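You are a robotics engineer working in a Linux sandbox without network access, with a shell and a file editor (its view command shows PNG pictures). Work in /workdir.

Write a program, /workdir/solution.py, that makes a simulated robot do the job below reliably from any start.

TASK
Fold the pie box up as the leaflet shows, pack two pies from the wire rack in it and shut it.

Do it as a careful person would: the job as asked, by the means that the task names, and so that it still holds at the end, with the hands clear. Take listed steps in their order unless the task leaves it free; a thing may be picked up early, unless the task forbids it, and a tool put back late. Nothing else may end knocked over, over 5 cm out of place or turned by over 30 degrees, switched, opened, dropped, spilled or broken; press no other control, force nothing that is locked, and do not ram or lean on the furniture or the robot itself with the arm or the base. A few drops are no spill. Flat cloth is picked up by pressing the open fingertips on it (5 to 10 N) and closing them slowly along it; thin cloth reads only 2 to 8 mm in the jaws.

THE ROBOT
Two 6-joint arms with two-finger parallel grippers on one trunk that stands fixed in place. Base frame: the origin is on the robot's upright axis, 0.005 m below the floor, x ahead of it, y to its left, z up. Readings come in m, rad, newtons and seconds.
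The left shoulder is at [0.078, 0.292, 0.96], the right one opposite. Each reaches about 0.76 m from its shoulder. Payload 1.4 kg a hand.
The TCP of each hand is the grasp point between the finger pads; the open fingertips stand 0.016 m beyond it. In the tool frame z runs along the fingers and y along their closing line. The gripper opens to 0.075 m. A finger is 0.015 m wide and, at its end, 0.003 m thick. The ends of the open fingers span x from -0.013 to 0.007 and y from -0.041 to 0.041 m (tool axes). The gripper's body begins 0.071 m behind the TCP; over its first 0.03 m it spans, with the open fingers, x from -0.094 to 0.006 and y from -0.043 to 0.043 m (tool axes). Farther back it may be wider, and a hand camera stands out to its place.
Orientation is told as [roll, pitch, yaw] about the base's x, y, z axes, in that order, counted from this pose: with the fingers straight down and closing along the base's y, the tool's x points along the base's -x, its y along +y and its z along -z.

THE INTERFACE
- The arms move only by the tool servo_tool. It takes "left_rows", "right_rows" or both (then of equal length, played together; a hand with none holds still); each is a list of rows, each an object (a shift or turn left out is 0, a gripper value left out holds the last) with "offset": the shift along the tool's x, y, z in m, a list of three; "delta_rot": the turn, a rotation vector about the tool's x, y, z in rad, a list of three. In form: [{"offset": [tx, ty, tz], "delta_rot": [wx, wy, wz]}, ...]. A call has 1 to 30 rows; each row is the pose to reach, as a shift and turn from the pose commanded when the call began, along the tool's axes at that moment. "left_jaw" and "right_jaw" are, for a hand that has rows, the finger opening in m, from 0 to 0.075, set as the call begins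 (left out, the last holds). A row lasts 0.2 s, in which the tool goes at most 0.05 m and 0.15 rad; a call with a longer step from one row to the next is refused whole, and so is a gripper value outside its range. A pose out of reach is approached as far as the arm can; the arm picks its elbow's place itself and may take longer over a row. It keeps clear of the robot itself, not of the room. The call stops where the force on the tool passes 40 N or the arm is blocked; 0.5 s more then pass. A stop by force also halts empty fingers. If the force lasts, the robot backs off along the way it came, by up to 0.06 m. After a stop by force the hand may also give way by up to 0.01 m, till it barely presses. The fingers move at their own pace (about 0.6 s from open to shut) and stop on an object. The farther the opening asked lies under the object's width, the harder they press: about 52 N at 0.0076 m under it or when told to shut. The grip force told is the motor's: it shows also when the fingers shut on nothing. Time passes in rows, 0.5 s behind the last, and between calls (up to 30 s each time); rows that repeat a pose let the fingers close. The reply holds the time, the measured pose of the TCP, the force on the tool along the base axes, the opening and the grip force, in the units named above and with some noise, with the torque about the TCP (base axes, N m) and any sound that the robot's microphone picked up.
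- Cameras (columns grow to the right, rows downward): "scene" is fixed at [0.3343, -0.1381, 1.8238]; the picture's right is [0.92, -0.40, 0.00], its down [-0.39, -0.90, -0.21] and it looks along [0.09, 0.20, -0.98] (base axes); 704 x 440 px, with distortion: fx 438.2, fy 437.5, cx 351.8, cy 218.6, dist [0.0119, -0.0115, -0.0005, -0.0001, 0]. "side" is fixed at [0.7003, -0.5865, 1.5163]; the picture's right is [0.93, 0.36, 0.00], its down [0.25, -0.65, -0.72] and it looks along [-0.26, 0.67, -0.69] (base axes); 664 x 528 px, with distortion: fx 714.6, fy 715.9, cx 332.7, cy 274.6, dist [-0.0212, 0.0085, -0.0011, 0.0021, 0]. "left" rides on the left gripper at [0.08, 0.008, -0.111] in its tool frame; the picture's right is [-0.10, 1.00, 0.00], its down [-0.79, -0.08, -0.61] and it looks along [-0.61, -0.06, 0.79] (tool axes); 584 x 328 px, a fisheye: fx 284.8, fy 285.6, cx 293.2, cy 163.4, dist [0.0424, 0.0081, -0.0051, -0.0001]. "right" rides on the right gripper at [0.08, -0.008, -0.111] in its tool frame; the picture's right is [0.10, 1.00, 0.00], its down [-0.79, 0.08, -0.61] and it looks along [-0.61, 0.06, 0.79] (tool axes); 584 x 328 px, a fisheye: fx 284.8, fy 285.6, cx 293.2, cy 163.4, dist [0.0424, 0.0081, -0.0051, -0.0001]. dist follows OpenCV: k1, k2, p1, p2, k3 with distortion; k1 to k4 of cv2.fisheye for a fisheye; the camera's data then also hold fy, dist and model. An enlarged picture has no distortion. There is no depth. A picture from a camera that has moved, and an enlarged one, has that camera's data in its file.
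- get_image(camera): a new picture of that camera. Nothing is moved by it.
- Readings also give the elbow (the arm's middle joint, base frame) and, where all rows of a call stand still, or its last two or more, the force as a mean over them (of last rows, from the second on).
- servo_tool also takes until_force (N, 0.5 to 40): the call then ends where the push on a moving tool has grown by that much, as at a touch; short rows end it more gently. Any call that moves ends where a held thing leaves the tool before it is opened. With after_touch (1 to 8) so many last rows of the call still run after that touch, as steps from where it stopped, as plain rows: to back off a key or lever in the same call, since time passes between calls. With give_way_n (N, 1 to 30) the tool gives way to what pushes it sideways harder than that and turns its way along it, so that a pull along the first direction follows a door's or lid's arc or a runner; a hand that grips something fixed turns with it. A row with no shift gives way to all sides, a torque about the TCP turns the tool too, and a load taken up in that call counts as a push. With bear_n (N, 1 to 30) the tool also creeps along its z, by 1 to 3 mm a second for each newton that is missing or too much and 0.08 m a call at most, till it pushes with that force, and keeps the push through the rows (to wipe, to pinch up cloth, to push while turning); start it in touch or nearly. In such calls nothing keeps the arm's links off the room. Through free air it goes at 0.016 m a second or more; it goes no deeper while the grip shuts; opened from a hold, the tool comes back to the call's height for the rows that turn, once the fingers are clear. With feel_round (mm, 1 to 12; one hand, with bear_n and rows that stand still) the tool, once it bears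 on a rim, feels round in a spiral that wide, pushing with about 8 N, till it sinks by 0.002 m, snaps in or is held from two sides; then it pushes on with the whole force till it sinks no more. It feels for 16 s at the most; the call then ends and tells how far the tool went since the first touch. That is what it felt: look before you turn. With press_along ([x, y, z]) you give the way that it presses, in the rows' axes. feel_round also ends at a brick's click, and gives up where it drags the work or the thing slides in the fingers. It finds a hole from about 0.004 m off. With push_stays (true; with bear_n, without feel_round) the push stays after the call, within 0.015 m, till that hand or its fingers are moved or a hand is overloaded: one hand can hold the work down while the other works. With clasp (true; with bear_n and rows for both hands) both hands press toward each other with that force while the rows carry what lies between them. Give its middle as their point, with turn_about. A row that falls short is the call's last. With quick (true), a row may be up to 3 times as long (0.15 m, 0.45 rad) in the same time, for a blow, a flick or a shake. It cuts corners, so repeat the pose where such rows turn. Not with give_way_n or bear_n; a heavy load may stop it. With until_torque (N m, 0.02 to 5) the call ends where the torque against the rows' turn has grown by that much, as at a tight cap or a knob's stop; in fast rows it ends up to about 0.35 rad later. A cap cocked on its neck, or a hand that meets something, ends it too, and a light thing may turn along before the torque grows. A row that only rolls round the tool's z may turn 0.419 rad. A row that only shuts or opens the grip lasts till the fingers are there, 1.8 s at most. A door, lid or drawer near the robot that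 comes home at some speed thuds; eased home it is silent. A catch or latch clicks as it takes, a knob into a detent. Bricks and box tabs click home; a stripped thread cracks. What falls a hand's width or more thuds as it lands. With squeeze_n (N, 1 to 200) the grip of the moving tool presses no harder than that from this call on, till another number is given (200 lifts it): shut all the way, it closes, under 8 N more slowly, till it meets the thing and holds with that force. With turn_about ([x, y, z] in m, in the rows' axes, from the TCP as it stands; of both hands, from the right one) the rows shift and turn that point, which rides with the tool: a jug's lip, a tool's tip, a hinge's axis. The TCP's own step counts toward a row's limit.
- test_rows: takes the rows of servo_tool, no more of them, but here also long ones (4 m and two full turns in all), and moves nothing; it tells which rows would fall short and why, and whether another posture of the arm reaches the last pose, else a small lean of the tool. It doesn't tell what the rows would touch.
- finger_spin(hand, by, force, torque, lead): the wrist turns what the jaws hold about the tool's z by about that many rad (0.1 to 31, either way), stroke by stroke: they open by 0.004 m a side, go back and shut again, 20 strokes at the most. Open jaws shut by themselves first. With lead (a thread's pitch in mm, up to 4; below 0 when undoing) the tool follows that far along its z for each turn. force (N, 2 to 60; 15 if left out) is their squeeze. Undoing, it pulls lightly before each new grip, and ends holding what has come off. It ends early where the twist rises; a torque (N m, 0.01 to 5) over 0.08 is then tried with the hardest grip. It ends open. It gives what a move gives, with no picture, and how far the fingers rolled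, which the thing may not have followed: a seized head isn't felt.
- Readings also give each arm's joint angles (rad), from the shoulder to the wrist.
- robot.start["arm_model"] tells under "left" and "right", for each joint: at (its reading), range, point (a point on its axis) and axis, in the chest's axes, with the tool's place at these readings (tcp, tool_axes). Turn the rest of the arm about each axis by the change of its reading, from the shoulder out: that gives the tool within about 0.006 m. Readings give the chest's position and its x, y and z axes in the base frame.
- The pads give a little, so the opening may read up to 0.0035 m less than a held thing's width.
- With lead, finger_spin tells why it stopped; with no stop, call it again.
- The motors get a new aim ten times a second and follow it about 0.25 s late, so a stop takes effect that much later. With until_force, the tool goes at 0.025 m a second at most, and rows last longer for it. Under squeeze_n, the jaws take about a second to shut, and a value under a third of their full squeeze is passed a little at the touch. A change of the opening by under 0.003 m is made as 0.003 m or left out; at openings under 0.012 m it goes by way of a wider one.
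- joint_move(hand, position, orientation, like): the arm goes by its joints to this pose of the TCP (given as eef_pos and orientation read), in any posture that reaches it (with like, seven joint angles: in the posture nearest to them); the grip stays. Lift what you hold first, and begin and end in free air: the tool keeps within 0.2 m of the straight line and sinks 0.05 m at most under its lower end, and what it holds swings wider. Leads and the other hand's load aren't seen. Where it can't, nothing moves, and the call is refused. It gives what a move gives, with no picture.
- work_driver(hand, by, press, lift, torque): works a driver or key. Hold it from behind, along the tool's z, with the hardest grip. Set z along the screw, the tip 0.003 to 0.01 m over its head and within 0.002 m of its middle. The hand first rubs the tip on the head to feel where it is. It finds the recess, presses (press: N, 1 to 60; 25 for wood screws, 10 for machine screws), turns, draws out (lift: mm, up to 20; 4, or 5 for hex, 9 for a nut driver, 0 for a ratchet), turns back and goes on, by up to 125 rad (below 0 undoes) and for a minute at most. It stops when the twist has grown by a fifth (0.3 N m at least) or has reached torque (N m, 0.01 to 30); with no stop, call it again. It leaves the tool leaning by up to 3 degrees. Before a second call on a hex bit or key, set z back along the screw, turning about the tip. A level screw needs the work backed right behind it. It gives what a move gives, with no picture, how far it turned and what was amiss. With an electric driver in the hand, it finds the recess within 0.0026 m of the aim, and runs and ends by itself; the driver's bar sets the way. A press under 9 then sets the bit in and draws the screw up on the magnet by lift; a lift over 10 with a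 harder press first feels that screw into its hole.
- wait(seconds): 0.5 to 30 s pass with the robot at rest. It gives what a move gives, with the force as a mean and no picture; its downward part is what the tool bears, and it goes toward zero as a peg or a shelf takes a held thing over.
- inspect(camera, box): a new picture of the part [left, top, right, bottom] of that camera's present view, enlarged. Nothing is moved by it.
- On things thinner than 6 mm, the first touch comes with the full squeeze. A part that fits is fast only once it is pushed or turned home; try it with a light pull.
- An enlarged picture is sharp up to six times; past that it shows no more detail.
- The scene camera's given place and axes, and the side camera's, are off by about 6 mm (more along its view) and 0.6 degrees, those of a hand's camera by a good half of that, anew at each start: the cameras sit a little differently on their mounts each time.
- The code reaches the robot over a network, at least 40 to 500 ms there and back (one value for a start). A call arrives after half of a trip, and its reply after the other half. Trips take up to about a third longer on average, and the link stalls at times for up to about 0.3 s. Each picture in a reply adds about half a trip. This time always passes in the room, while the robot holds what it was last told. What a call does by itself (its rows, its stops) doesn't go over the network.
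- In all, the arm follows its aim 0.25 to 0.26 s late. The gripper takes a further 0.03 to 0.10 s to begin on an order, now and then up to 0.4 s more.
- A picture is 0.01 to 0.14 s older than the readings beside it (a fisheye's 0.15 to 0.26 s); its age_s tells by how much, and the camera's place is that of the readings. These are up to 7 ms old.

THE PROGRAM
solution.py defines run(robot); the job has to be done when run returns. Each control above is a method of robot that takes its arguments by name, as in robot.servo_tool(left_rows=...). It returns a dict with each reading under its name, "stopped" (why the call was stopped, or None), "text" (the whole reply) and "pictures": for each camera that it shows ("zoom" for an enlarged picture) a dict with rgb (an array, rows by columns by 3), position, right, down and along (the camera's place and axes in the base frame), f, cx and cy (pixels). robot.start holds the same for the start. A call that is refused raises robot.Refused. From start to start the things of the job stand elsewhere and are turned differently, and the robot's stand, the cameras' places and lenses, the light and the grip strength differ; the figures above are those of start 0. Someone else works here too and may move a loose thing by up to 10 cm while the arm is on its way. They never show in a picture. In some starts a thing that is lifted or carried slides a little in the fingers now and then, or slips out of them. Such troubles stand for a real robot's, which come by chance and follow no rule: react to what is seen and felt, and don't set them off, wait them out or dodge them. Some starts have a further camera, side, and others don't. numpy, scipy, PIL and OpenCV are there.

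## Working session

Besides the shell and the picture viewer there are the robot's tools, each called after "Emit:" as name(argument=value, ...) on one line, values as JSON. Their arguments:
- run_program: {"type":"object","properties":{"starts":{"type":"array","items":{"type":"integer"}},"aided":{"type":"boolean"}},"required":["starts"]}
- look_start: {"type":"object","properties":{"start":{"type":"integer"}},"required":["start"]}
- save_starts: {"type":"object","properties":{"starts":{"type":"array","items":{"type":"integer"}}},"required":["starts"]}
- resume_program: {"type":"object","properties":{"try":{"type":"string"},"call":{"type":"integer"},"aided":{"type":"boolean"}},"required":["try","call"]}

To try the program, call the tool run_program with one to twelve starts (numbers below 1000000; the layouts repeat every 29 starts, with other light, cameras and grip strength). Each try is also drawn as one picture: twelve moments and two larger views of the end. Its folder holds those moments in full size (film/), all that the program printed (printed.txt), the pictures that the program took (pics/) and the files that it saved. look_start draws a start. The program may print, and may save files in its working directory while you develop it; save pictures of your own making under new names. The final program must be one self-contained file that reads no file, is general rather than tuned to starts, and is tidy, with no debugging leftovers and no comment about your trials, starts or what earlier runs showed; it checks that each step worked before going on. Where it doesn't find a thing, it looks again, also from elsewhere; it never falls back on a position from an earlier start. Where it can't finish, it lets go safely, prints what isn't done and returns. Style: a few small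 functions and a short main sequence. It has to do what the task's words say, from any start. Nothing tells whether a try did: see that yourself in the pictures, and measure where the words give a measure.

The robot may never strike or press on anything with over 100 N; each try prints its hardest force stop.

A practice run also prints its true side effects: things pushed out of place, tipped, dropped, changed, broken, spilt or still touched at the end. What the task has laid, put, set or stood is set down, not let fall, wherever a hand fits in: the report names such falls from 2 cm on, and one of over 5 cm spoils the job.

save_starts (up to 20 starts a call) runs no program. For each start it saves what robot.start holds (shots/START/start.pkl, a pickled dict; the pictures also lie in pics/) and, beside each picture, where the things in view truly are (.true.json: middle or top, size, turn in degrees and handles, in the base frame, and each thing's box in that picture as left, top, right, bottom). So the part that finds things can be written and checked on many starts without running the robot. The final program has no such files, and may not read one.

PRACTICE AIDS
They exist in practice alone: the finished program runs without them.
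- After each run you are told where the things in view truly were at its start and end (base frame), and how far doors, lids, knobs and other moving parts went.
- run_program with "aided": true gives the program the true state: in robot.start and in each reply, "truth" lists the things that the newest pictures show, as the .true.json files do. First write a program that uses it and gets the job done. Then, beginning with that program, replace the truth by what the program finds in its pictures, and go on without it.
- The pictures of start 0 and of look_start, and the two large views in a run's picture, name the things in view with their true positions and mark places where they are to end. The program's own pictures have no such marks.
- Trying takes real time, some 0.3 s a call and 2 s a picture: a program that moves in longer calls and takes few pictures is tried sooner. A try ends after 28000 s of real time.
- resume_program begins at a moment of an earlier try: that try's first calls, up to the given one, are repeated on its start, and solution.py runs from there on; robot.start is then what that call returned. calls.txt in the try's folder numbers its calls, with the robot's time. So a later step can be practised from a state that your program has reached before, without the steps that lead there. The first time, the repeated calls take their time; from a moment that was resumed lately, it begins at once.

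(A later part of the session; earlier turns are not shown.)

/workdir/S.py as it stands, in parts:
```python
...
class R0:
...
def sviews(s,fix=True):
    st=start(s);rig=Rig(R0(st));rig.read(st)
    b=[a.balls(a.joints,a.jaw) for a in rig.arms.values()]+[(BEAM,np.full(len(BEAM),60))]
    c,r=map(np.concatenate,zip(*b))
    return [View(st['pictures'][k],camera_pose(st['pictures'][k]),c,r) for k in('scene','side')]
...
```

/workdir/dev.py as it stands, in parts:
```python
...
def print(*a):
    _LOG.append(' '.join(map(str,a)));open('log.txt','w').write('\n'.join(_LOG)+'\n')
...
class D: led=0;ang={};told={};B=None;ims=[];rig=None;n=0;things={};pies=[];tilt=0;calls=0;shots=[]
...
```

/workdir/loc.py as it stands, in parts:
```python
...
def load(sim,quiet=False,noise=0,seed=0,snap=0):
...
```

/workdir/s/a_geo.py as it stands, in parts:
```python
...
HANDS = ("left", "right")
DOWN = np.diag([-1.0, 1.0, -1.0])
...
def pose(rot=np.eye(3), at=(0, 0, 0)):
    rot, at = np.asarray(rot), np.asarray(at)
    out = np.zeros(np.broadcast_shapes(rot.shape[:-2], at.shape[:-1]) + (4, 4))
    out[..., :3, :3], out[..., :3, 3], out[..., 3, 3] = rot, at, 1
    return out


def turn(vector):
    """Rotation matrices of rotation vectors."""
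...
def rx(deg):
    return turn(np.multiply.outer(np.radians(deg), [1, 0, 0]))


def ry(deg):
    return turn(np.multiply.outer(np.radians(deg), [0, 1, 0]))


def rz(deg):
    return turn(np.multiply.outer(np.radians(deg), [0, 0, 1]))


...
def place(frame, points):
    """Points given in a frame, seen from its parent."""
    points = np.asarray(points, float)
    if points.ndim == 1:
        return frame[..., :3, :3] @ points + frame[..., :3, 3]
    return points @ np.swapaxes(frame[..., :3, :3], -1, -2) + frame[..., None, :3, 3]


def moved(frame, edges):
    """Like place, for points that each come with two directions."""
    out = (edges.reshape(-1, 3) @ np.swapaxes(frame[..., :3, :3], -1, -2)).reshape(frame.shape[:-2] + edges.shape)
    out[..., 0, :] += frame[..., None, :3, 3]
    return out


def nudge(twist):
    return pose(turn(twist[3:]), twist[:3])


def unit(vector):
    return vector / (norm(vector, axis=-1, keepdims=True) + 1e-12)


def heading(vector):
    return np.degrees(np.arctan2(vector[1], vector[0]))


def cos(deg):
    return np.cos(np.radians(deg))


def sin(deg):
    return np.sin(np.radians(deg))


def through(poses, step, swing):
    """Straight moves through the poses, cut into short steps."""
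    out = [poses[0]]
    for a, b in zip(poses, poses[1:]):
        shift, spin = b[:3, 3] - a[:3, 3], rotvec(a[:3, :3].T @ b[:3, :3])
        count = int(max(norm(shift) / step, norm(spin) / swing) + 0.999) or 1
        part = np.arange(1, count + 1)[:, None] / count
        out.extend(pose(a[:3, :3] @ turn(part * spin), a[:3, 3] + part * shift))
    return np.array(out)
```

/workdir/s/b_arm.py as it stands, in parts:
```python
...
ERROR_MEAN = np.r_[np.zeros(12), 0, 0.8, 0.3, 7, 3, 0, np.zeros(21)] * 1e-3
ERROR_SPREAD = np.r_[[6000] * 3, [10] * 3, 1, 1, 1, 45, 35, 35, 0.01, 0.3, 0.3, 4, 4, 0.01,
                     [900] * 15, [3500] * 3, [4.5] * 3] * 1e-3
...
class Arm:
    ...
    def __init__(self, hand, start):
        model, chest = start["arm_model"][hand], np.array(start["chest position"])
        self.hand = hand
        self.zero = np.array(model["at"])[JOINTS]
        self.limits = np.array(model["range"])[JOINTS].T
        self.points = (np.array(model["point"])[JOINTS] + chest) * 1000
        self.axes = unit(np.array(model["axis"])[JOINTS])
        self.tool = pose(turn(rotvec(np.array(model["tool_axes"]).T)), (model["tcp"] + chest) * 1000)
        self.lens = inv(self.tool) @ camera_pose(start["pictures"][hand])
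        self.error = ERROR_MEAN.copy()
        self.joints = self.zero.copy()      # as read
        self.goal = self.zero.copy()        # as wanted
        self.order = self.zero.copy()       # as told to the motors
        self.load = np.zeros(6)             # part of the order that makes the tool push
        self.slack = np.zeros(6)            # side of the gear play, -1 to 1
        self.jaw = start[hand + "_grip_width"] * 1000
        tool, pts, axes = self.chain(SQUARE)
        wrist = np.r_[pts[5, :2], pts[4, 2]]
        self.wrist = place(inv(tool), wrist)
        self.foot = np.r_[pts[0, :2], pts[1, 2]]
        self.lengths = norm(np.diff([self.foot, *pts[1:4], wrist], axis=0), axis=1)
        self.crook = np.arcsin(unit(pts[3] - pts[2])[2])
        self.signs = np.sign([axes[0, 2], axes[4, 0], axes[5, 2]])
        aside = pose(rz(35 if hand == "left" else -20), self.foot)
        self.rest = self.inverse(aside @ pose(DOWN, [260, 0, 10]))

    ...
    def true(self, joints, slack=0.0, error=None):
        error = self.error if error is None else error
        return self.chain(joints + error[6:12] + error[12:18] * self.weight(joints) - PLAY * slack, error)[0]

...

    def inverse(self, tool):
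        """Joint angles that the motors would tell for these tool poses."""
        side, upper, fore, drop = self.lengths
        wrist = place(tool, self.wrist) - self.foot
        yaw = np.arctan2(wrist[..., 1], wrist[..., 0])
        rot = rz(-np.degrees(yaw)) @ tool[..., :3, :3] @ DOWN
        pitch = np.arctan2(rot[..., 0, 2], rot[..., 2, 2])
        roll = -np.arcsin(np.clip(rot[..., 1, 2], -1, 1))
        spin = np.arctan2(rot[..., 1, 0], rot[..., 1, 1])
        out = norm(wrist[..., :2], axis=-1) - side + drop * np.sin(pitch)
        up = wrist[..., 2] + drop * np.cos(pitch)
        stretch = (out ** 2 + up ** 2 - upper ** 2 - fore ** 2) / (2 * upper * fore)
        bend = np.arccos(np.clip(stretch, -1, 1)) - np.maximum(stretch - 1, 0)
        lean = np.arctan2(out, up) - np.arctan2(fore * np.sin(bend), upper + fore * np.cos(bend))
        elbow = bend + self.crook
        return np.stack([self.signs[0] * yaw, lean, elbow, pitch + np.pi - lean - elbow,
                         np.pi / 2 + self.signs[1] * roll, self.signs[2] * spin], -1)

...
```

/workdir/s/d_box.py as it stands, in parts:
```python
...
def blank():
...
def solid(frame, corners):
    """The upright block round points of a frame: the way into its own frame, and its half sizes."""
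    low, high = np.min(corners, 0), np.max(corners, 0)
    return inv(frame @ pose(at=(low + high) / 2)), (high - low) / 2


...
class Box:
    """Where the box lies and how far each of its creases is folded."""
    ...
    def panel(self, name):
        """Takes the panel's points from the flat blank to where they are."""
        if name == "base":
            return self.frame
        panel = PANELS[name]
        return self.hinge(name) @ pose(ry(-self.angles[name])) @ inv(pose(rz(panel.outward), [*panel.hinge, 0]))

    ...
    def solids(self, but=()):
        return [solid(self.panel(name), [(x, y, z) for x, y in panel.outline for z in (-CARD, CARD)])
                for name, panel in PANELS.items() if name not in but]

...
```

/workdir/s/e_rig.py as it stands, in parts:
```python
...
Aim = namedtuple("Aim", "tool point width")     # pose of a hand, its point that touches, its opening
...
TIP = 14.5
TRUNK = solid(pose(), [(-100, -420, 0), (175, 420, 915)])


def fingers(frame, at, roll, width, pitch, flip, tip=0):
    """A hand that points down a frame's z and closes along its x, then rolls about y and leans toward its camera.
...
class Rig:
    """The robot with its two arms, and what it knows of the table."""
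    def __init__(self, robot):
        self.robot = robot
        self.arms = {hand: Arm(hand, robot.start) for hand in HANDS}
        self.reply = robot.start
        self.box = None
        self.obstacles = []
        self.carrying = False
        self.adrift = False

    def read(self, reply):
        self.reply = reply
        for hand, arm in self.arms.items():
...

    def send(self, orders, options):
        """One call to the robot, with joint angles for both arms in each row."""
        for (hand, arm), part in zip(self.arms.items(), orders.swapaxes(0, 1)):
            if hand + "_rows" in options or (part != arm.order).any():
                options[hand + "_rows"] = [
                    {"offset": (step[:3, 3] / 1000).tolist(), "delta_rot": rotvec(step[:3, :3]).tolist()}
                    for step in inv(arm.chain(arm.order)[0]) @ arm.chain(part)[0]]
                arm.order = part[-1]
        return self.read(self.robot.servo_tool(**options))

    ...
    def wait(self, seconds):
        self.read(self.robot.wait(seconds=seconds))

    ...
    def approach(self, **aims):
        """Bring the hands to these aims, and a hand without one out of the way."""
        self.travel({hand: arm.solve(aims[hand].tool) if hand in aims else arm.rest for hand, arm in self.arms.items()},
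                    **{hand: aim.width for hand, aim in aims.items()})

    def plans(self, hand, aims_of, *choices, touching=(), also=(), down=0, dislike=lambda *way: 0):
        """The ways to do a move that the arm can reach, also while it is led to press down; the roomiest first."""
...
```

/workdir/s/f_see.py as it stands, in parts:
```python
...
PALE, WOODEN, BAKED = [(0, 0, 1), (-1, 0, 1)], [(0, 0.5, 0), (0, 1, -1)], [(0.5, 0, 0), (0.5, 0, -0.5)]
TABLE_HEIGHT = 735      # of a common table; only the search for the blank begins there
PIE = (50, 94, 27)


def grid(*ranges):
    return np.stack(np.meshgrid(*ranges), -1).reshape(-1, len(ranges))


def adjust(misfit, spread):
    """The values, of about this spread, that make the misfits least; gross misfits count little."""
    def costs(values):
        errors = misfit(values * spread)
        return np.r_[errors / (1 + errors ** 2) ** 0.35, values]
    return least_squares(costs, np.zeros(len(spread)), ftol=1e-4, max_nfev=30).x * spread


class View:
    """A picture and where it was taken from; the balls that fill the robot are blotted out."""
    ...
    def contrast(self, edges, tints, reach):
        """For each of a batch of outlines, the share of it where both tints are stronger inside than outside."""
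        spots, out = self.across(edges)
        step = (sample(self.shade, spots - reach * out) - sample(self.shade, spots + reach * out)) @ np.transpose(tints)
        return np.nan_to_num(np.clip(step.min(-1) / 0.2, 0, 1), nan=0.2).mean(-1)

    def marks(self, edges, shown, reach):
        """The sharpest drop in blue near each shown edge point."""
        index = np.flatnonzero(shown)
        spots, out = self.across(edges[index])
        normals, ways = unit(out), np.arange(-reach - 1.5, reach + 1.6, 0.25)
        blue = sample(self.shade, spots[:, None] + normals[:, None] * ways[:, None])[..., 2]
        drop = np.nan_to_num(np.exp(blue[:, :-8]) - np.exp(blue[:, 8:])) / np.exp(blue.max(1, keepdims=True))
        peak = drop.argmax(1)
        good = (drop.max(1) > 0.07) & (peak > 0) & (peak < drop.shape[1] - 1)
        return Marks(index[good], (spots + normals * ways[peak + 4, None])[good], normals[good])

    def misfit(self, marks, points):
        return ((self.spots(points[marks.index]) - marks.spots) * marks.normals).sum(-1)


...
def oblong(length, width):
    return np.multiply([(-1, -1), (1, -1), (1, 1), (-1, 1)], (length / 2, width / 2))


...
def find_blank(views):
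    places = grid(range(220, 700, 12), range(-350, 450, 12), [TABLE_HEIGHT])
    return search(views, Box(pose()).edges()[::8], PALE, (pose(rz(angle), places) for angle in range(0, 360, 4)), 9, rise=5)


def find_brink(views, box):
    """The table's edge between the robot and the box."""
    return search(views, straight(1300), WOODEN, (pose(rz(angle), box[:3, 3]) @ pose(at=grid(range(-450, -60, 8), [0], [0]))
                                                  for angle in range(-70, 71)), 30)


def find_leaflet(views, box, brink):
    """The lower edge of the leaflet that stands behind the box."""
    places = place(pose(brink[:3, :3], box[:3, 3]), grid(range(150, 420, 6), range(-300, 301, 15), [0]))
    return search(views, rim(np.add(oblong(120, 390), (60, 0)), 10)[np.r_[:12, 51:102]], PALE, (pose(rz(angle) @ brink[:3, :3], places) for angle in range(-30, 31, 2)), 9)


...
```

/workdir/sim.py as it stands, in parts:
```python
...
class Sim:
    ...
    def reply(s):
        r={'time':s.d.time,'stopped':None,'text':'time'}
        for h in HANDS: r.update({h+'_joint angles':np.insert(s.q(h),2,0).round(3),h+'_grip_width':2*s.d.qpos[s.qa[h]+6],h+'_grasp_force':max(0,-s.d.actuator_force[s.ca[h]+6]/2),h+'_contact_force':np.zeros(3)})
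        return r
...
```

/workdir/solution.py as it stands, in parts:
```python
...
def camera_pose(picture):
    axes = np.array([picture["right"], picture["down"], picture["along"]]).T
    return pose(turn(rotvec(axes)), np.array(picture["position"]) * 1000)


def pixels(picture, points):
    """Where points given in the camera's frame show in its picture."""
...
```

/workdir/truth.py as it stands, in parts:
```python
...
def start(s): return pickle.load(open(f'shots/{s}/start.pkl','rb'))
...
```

View /workdir/v/a.jpg

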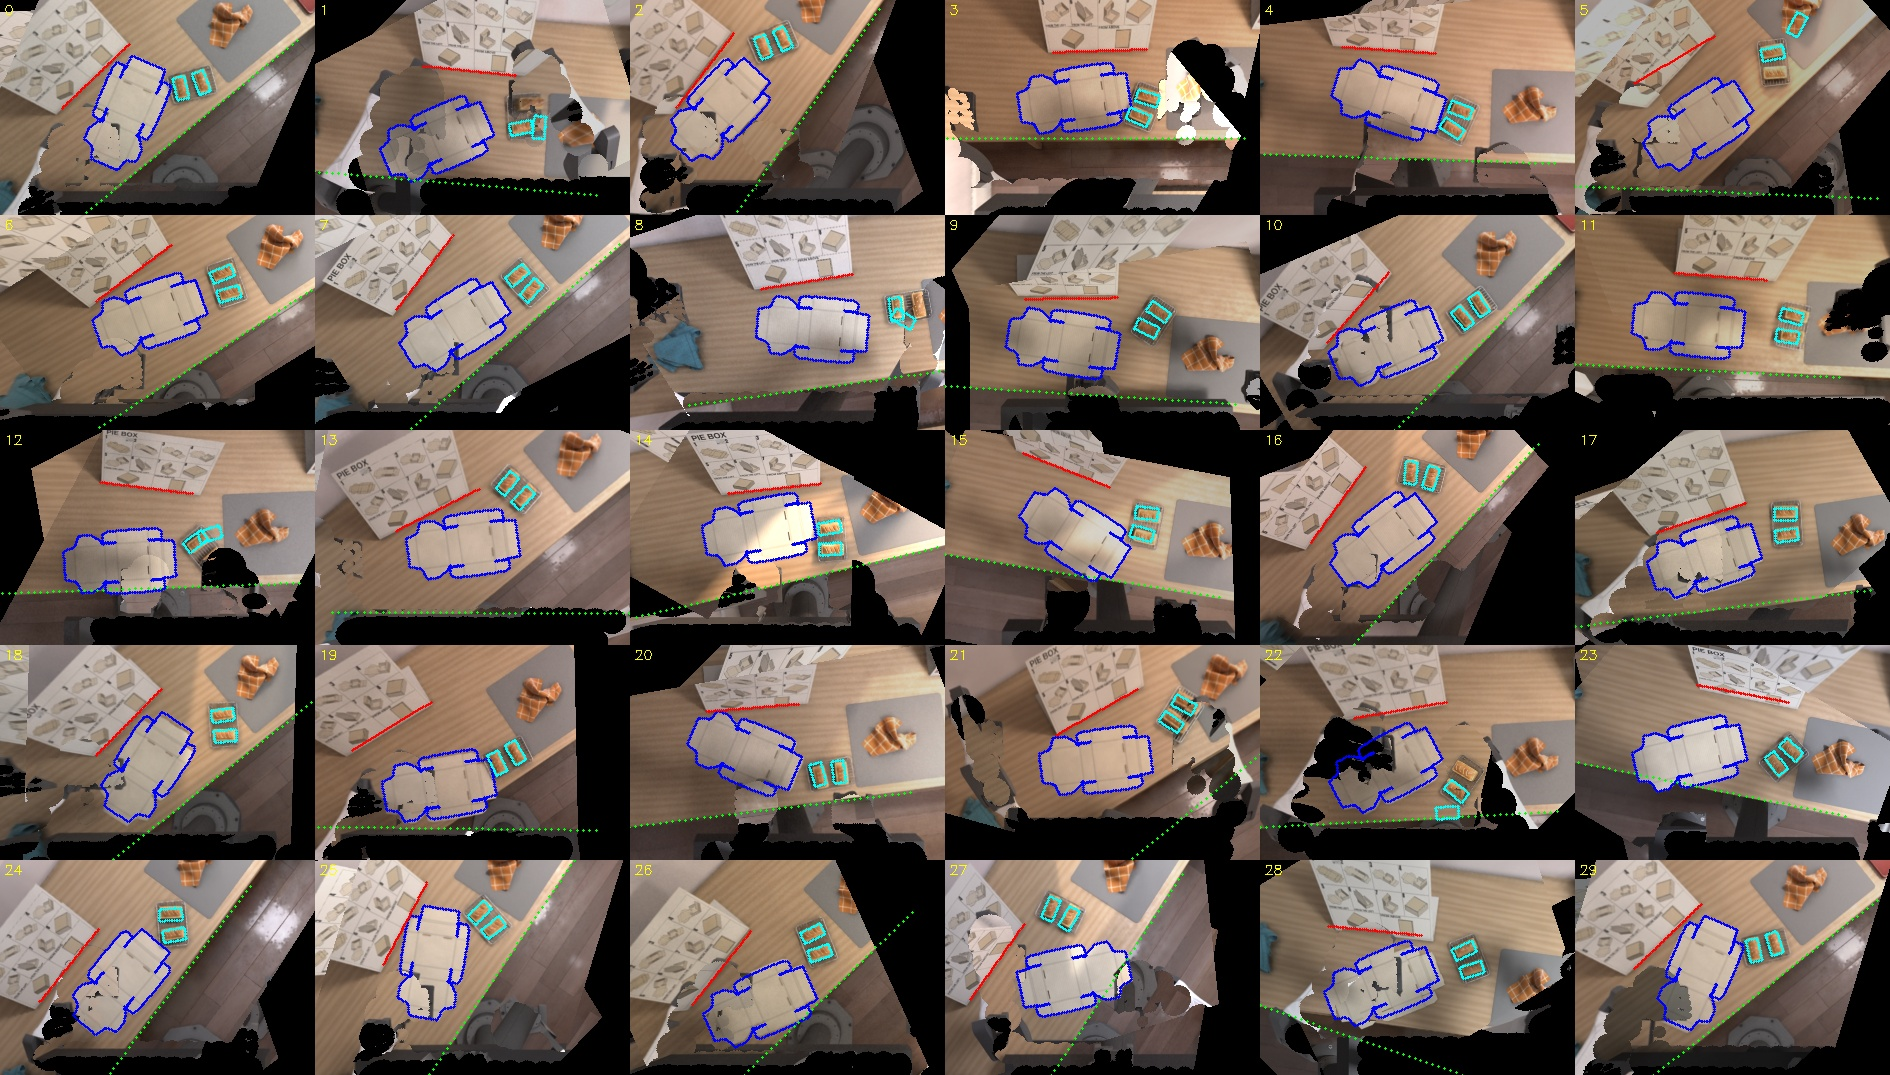

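```bash
cd /workdir && python3 - <<'E'
s=open('s/d_box.py').read()
s=s.rstrip('\n')+'''

    def shown(self, edges, eye):
        """Which edge points face an eye, with their face or their cut, and are hidden by no panel."""
        points, along, normals = np.moveaxis(edges, -2, 0)
        sight = unit(eye - points)
        shown = ((sight * normals).sum(-1) > 0) | ((sight * np.cross(along, normals)).sum(-1) > 0.6)
        for inward, half in self.solids():
            near, far = place(inward, points + 4 * sight), place(inward, eye[None])
            part = near[..., 2:] / (near[..., 2:] - far[..., 2:] + 1e-9)
            shown = shown & ((part[..., 0] < 0) | (np.abs(near + part * (far - near)) > half).any(-1))
        return shown


'''
open('s/d_box.py','w').write(s)

s=open('s/f_see.py').read()
s=s.replace("nan=0.2","nan=0.15").replace("oblong(120, 390), (60, 0)), 10)[np.r_[:12, 51:102]]","oblong(120, 410), (60, 0)), 10)[np.r_[:12, 53:106]]")
s=s.replace('''    def misfit(self, marks, points):
        return ((self.spots(points[marks.index]) - marks.spots) * marks.normals).sum(-1)
''','''    def misfit(self, marks, edges, camera):
        """By how many pixels the edge points would miss their marks from there."""
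        return ((pixels(self.picture, place(inv(camera), edges[marks.index, 0])) - marks.spots) * marks.normals).sum(-1)

    def align(self, box, swing):
        """Correct the camera's place, which may be turned by so many degrees, by how it shows the flat blank."""
        edges = box.edges()
        turns = pose(turn(np.radians(grid(*[np.linspace(-swing, swing, count) for count in (27, 27, 5)]))))
        self.camera = self.camera @ turns[self.contrast(moved(self.camera @ inv(self.camera @ turns), edges[::6]), PALE, 6).argmax()]
        for reach in (12, 7, 4, 2):
            marks = self.marks(box, reach)
            self.camera = self.camera @ nudge(adjust(lambda twist: self.misfit(marks, edges, self.camera @ nudge(twist)) * 3 / reach,
                                                     np.repeat([10, 0.03], 3)))
''')
s=s.replace('''    def marks(self, edges, shown, reach):
        """The sharpest drop in blue near each shown edge point."""
        index = np.flatnonzero(shown)
''','''    def marks(self, box, reach):
        """The sharpest drop in blue within so many pixels of each edge point that shows."""
        edges = box.edges()
        index = np.flatnonzero(box.shown(edges, self.camera[:3, 3]))
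''')
s+='''def viewpoint(target, rot, distance):
    """A hand whose camera has the target in sight, above the fingers."""
    return Aim(pose(rot @ DOWN, target) @ pose(at=[distance * sin(19) - 80, 0, 111 - distance * cos(19)]), np.zeros(3), 0)


def tour(rig, hand, count=16):
    """Pictures of the blank from many postures of an arm, with its joint angles and gear play at each."""
    arm = rig.arms[hand]

    def aims(spin, tilt, roll, x, distance):
        target = place(rig.box.frame, [x, 0, 0])
        return [viewpoint(target, rz(heading(target - arm.foot)) @ ry(-tilt) @ rx(roll) @ rz(spin), distance)]
    ways = [plan.way for plan in rig.plans(hand, aims, range(-100, 101, 25), (-15, 0, 15, 30, 45), range(-40, 41, 20),
                                           (-140, -60, 20), (250, 310)) if plan.cost < 0.2]
    shots = []
    for way in sorted(map(tuple, np.random.default_rng(0).permutation(ways)[:count])):
        rig.approach(**{hand: aims(*way)[0]})
        rig.wait(0.5)
        shots.append((rig.view(hand), arm.joints, arm.slack))
    return tuple(map(np.array, zip(*shots)))


def calibrate(rig, tours):
    """Find the arms' errors and the blank's place from what the hand cameras saw; gives the share of the edges that fit."""
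    box, arms = rig.box, rig.arms.values()
    edges = box.edges()

    def cameras(values):
        frame = box.frame @ pose(rz(values[-1]), values[-4:-1])
        for arm, error, (_, joints, slack) in zip(arms, ERROR_MEAN + values[:-4].reshape(2, -1), tours):
            yield from box.frame @ inv(frame) @ arm.camera(joints, slack, error)

    def misfit(values):
        return np.concatenate([view.misfit(mark, edges, camera) for view, mark, camera in zip(views, marks, cameras(values))])
    views = [view for seen, *_ in tours for view in seen]
    for view in views:
        view.align(box, 9)
    for noise in (8, 2):
        marks = [view.marks(box, 3) for view in views]
        values = adjust(lambda values: misfit(values) / noise, np.r_[ERROR_SPREAD, ERROR_SPREAD, 12, 12, 15, 0.6])
        for view, camera in zip(views, cameras(values)):
            view.camera = camera
    for arm, error in zip(arms, values[:-4].reshape(2, -1)):
        arm.error = ERROR_MEAN + error
    rig.box = Box(box.frame @ pose(rz(values[-1]), values[-4:-1]))
    return np.mean(np.abs(misfit(values)) < 1.5)


'''
open('s/f_see.py','w').write(s)

s=open('s/b_arm.py').read()
s=s.replace('''    def inverse(self, tool):''','''    def camera(self, joints, slack, error):
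        return self.true(joints, slack, error) @ self.lens @ nudge(error[-6:])

    def inverse(self, tool):''')
s=s.replace('rz(35 if hand == "left" else -20)','rz(55 if hand == "left" else -40)')
open('s/b_arm.py','w').write(s)

s=open('s/e_rig.py').read()
s=s.replace('''        self.box = None
''','''        self.mounts = {name: pose() for name in robot.start["pictures"] if name not in HANDS}      # errors of the fixed cameras
        self.box = Box(pose(at=[0, 0, TABLE_HEIGHT]))
''')
s=s.replace('''TRUNK = solid(pose(), [(-100, -420, 0), (175, 420, 915)])
''','''TRUNK = solid(pose(), [(-100, -420, 0), (175, 420, 915)])
BEAM = grid([-30, 45, 120], range(-390, 400, 60), [880])       # middles of balls that fill the top of the trunk
TABLE_HEIGHT = 735      # of a common table: the search for the blank begins there
''')
s=s.replace('''    def send(self''','''    def view(self, camera, around=None):
        """A new picture; a fixed camera's can be enlarged round some points."""
        balls = [arm.balls(arm.joints, arm.jaw) for arm in self.arms.values()] + [(BEAM, [70] * len(BEAM))]
        if around is None:
            picture = self.robot.get_image(camera=camera)["pictures"][camera]
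        else:
            whole = self.robot.start["pictures"][camera]
            spots = pixels(whole, place(inv(self.mounts[camera] @ camera_pose(whole)), around))
            size = np.array(whole["rgb"].shape[1::-1])
            corner = np.clip(spots.min(0), 0, size - 40)
            part = np.r_[corner, np.clip(spots.max(0), corner + 40, size)].astype(int).tolist()
            picture = self.robot.inspect(camera=camera, box=part)["pictures"]["zoom"]
        arm = self.arms.get(camera)
        where = arm.camera(arm.joints, arm.slack, arm.error) if arm else self.mounts[camera] @ camera_pose(picture)
        return View(picture, where, *map(np.concatenate, zip(*balls)))

    def send(self''')
s=s.replace('''        self.reply = robot.start
''','').replace('''        self.adrift = False

    def read''','''        self.adrift = False
        self.read(robot.start)

    def read''')
open('s/e_rig.py','w').write(s)
s=open('s/f_see.py').read()
g='''def grid(*ranges):
    return np.stack(np.meshgrid(*ranges), -1).reshape(-1, len(ranges))


'''
s=s.replace(g,'').replace("TABLE_HEIGHT = 735      # of a common table; only the search for the blank begins there\n","")
open('s/f_see.py','w').write(s)
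s=open('s/a_geo.py').read()
s=s.replace('def through(',g+'def through(')
open('s/a_geo.py','w').write(s)
E
sed -i 's/^BEAM=.*//; s/len(BEAM),60/len(BEAM),70/' S.py
cp dev.py old/dev_057.py; cp build.py old/build_057.py; cp t.py old/t_057.py
cat > t.py <<'E'
def main(robot):
    rig=D.rig=Rig(robot);out={'start':robot.start}
    rig.approach();rig.wait(.5)
    V=[rig.view(c) for c in rig.mounts]
    F,q=find_blank(V);E,qe=find_brink(V,F);L,ql=find_leaflet(V,F,E)
    rig.box=Box(F);rig.obstacles=[solid(L@pose(ry(15)),[(0,-215,0),(200,215,300)])]
    Z=[rig.view(c,place(F,grid([-320,200],[-160,160],[0]))) for c in rig.mounts]
    P=np.array([t['centre'] for t in D.pies])*1000
    ZP=[rig.view(c,P.mean(0)+grid([-150,150],[-150,150],[0])) for c in rig.mounts]
    out['J']={h:a.joints for h,a in rig.arms.items()}
    tours=[tour(rig,h) for h in HANDS]
    rig.approach()
    out|={'V':[v.picture for v in V],'Z':[v.picture for v in Z],'ZP':[v.picture for v in ZP],'tours':[([v.picture for v in t[0]],t[1],t[2]) for t in tours],'FEL':(F,E,L),'things':D.things,'pies':D.pies}
    pickle.dump(out,open('out.pkl','wb'))
    print(q,qe,ql,rig.reply['time'])
E
cat > build.py <<'E'
import sys,glob
src=''.join(open(f).read() for f in sorted(glob.glob('s/[a-y]_*.py'))+['dev.py','t.py'])
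open('solution.py','w').write(src);compile(src,'s','exec')
E
python3 build.py
cat > y.py <<'E'
from S import *
FEL=pickle.load(open('lay.pkl','rb'))
for s in(0,2,8,13,25):
    rig=Rig(R0(start(s)));F,E,L=FEL[s];rig.box=Box(F);rig.obstacles=[solid(L@pose(ry(15)),[(0,-215,0),(200,215,300)])]
    for hand,arm in rig.arms.items():
        def aims(spin, tilt, roll, x, distance):
            target = place(rig.box.frame, [x, 0, 0])
            return [viewpoint(target, rz(heading(target - arm.foot)) @ ry(-tilt) @ rx(roll) @ rz(spin), distance)]
        t=time.time();P=[p for p in rig.plans(hand, aims, range(-100, 101, 25), (-15, 0, 15, 30, 45), range(-40, 41, 20),(-140, -60, 20), (250, 310)) if p.cost<.2]
        print(s,hand,len(P),time.time()-t,np.array([p.way for p in P]).std(0),min(aims(*p.way)[0].tool[2,3] for p in P)-F[2,3])
E
python3 y.py
```

```text
0 left 663 0.2925999164581299 [62.29 16.63 24.72 63.92 29.72] 66.75555517984355
0 right 318 0.2888936996459961 [63.    7.65 20.51 64.57 29.99] 66.75555517984355
2 left 758 0.32533979415893555 [61.74 16.01 26.04 64.52 29.81] 66.75555517984355
2 right 89 0.324307918548584 [69.59  0.   14.39 58.25 27.86] 82.41953430432204
8 left 537 0.2687983512878418 [63.85 12.43 23.25 64.41 29.67] 66.75555517984355
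8 right 650 0.27052760124206543 [63.03 14.3  24.19 64.68 29.63] 66.75555517984355
13 left 639 0.27728819847106934 [62.75 14.98 24.19 64.48 29.64] 66.75555517984355
13 right 461 0.31700682640075684 [63.74 11.84 21.32 62.65 29.74] 66.75555517984355
25 left 641 0.32584643363952637 [62.86 15.71 23.66 63.22 29.84] 66.75555517984355
25 right 221 0.3764533996582031 [66.87  6.8  18.21 62.01 29.98] 66.75555517984355
```

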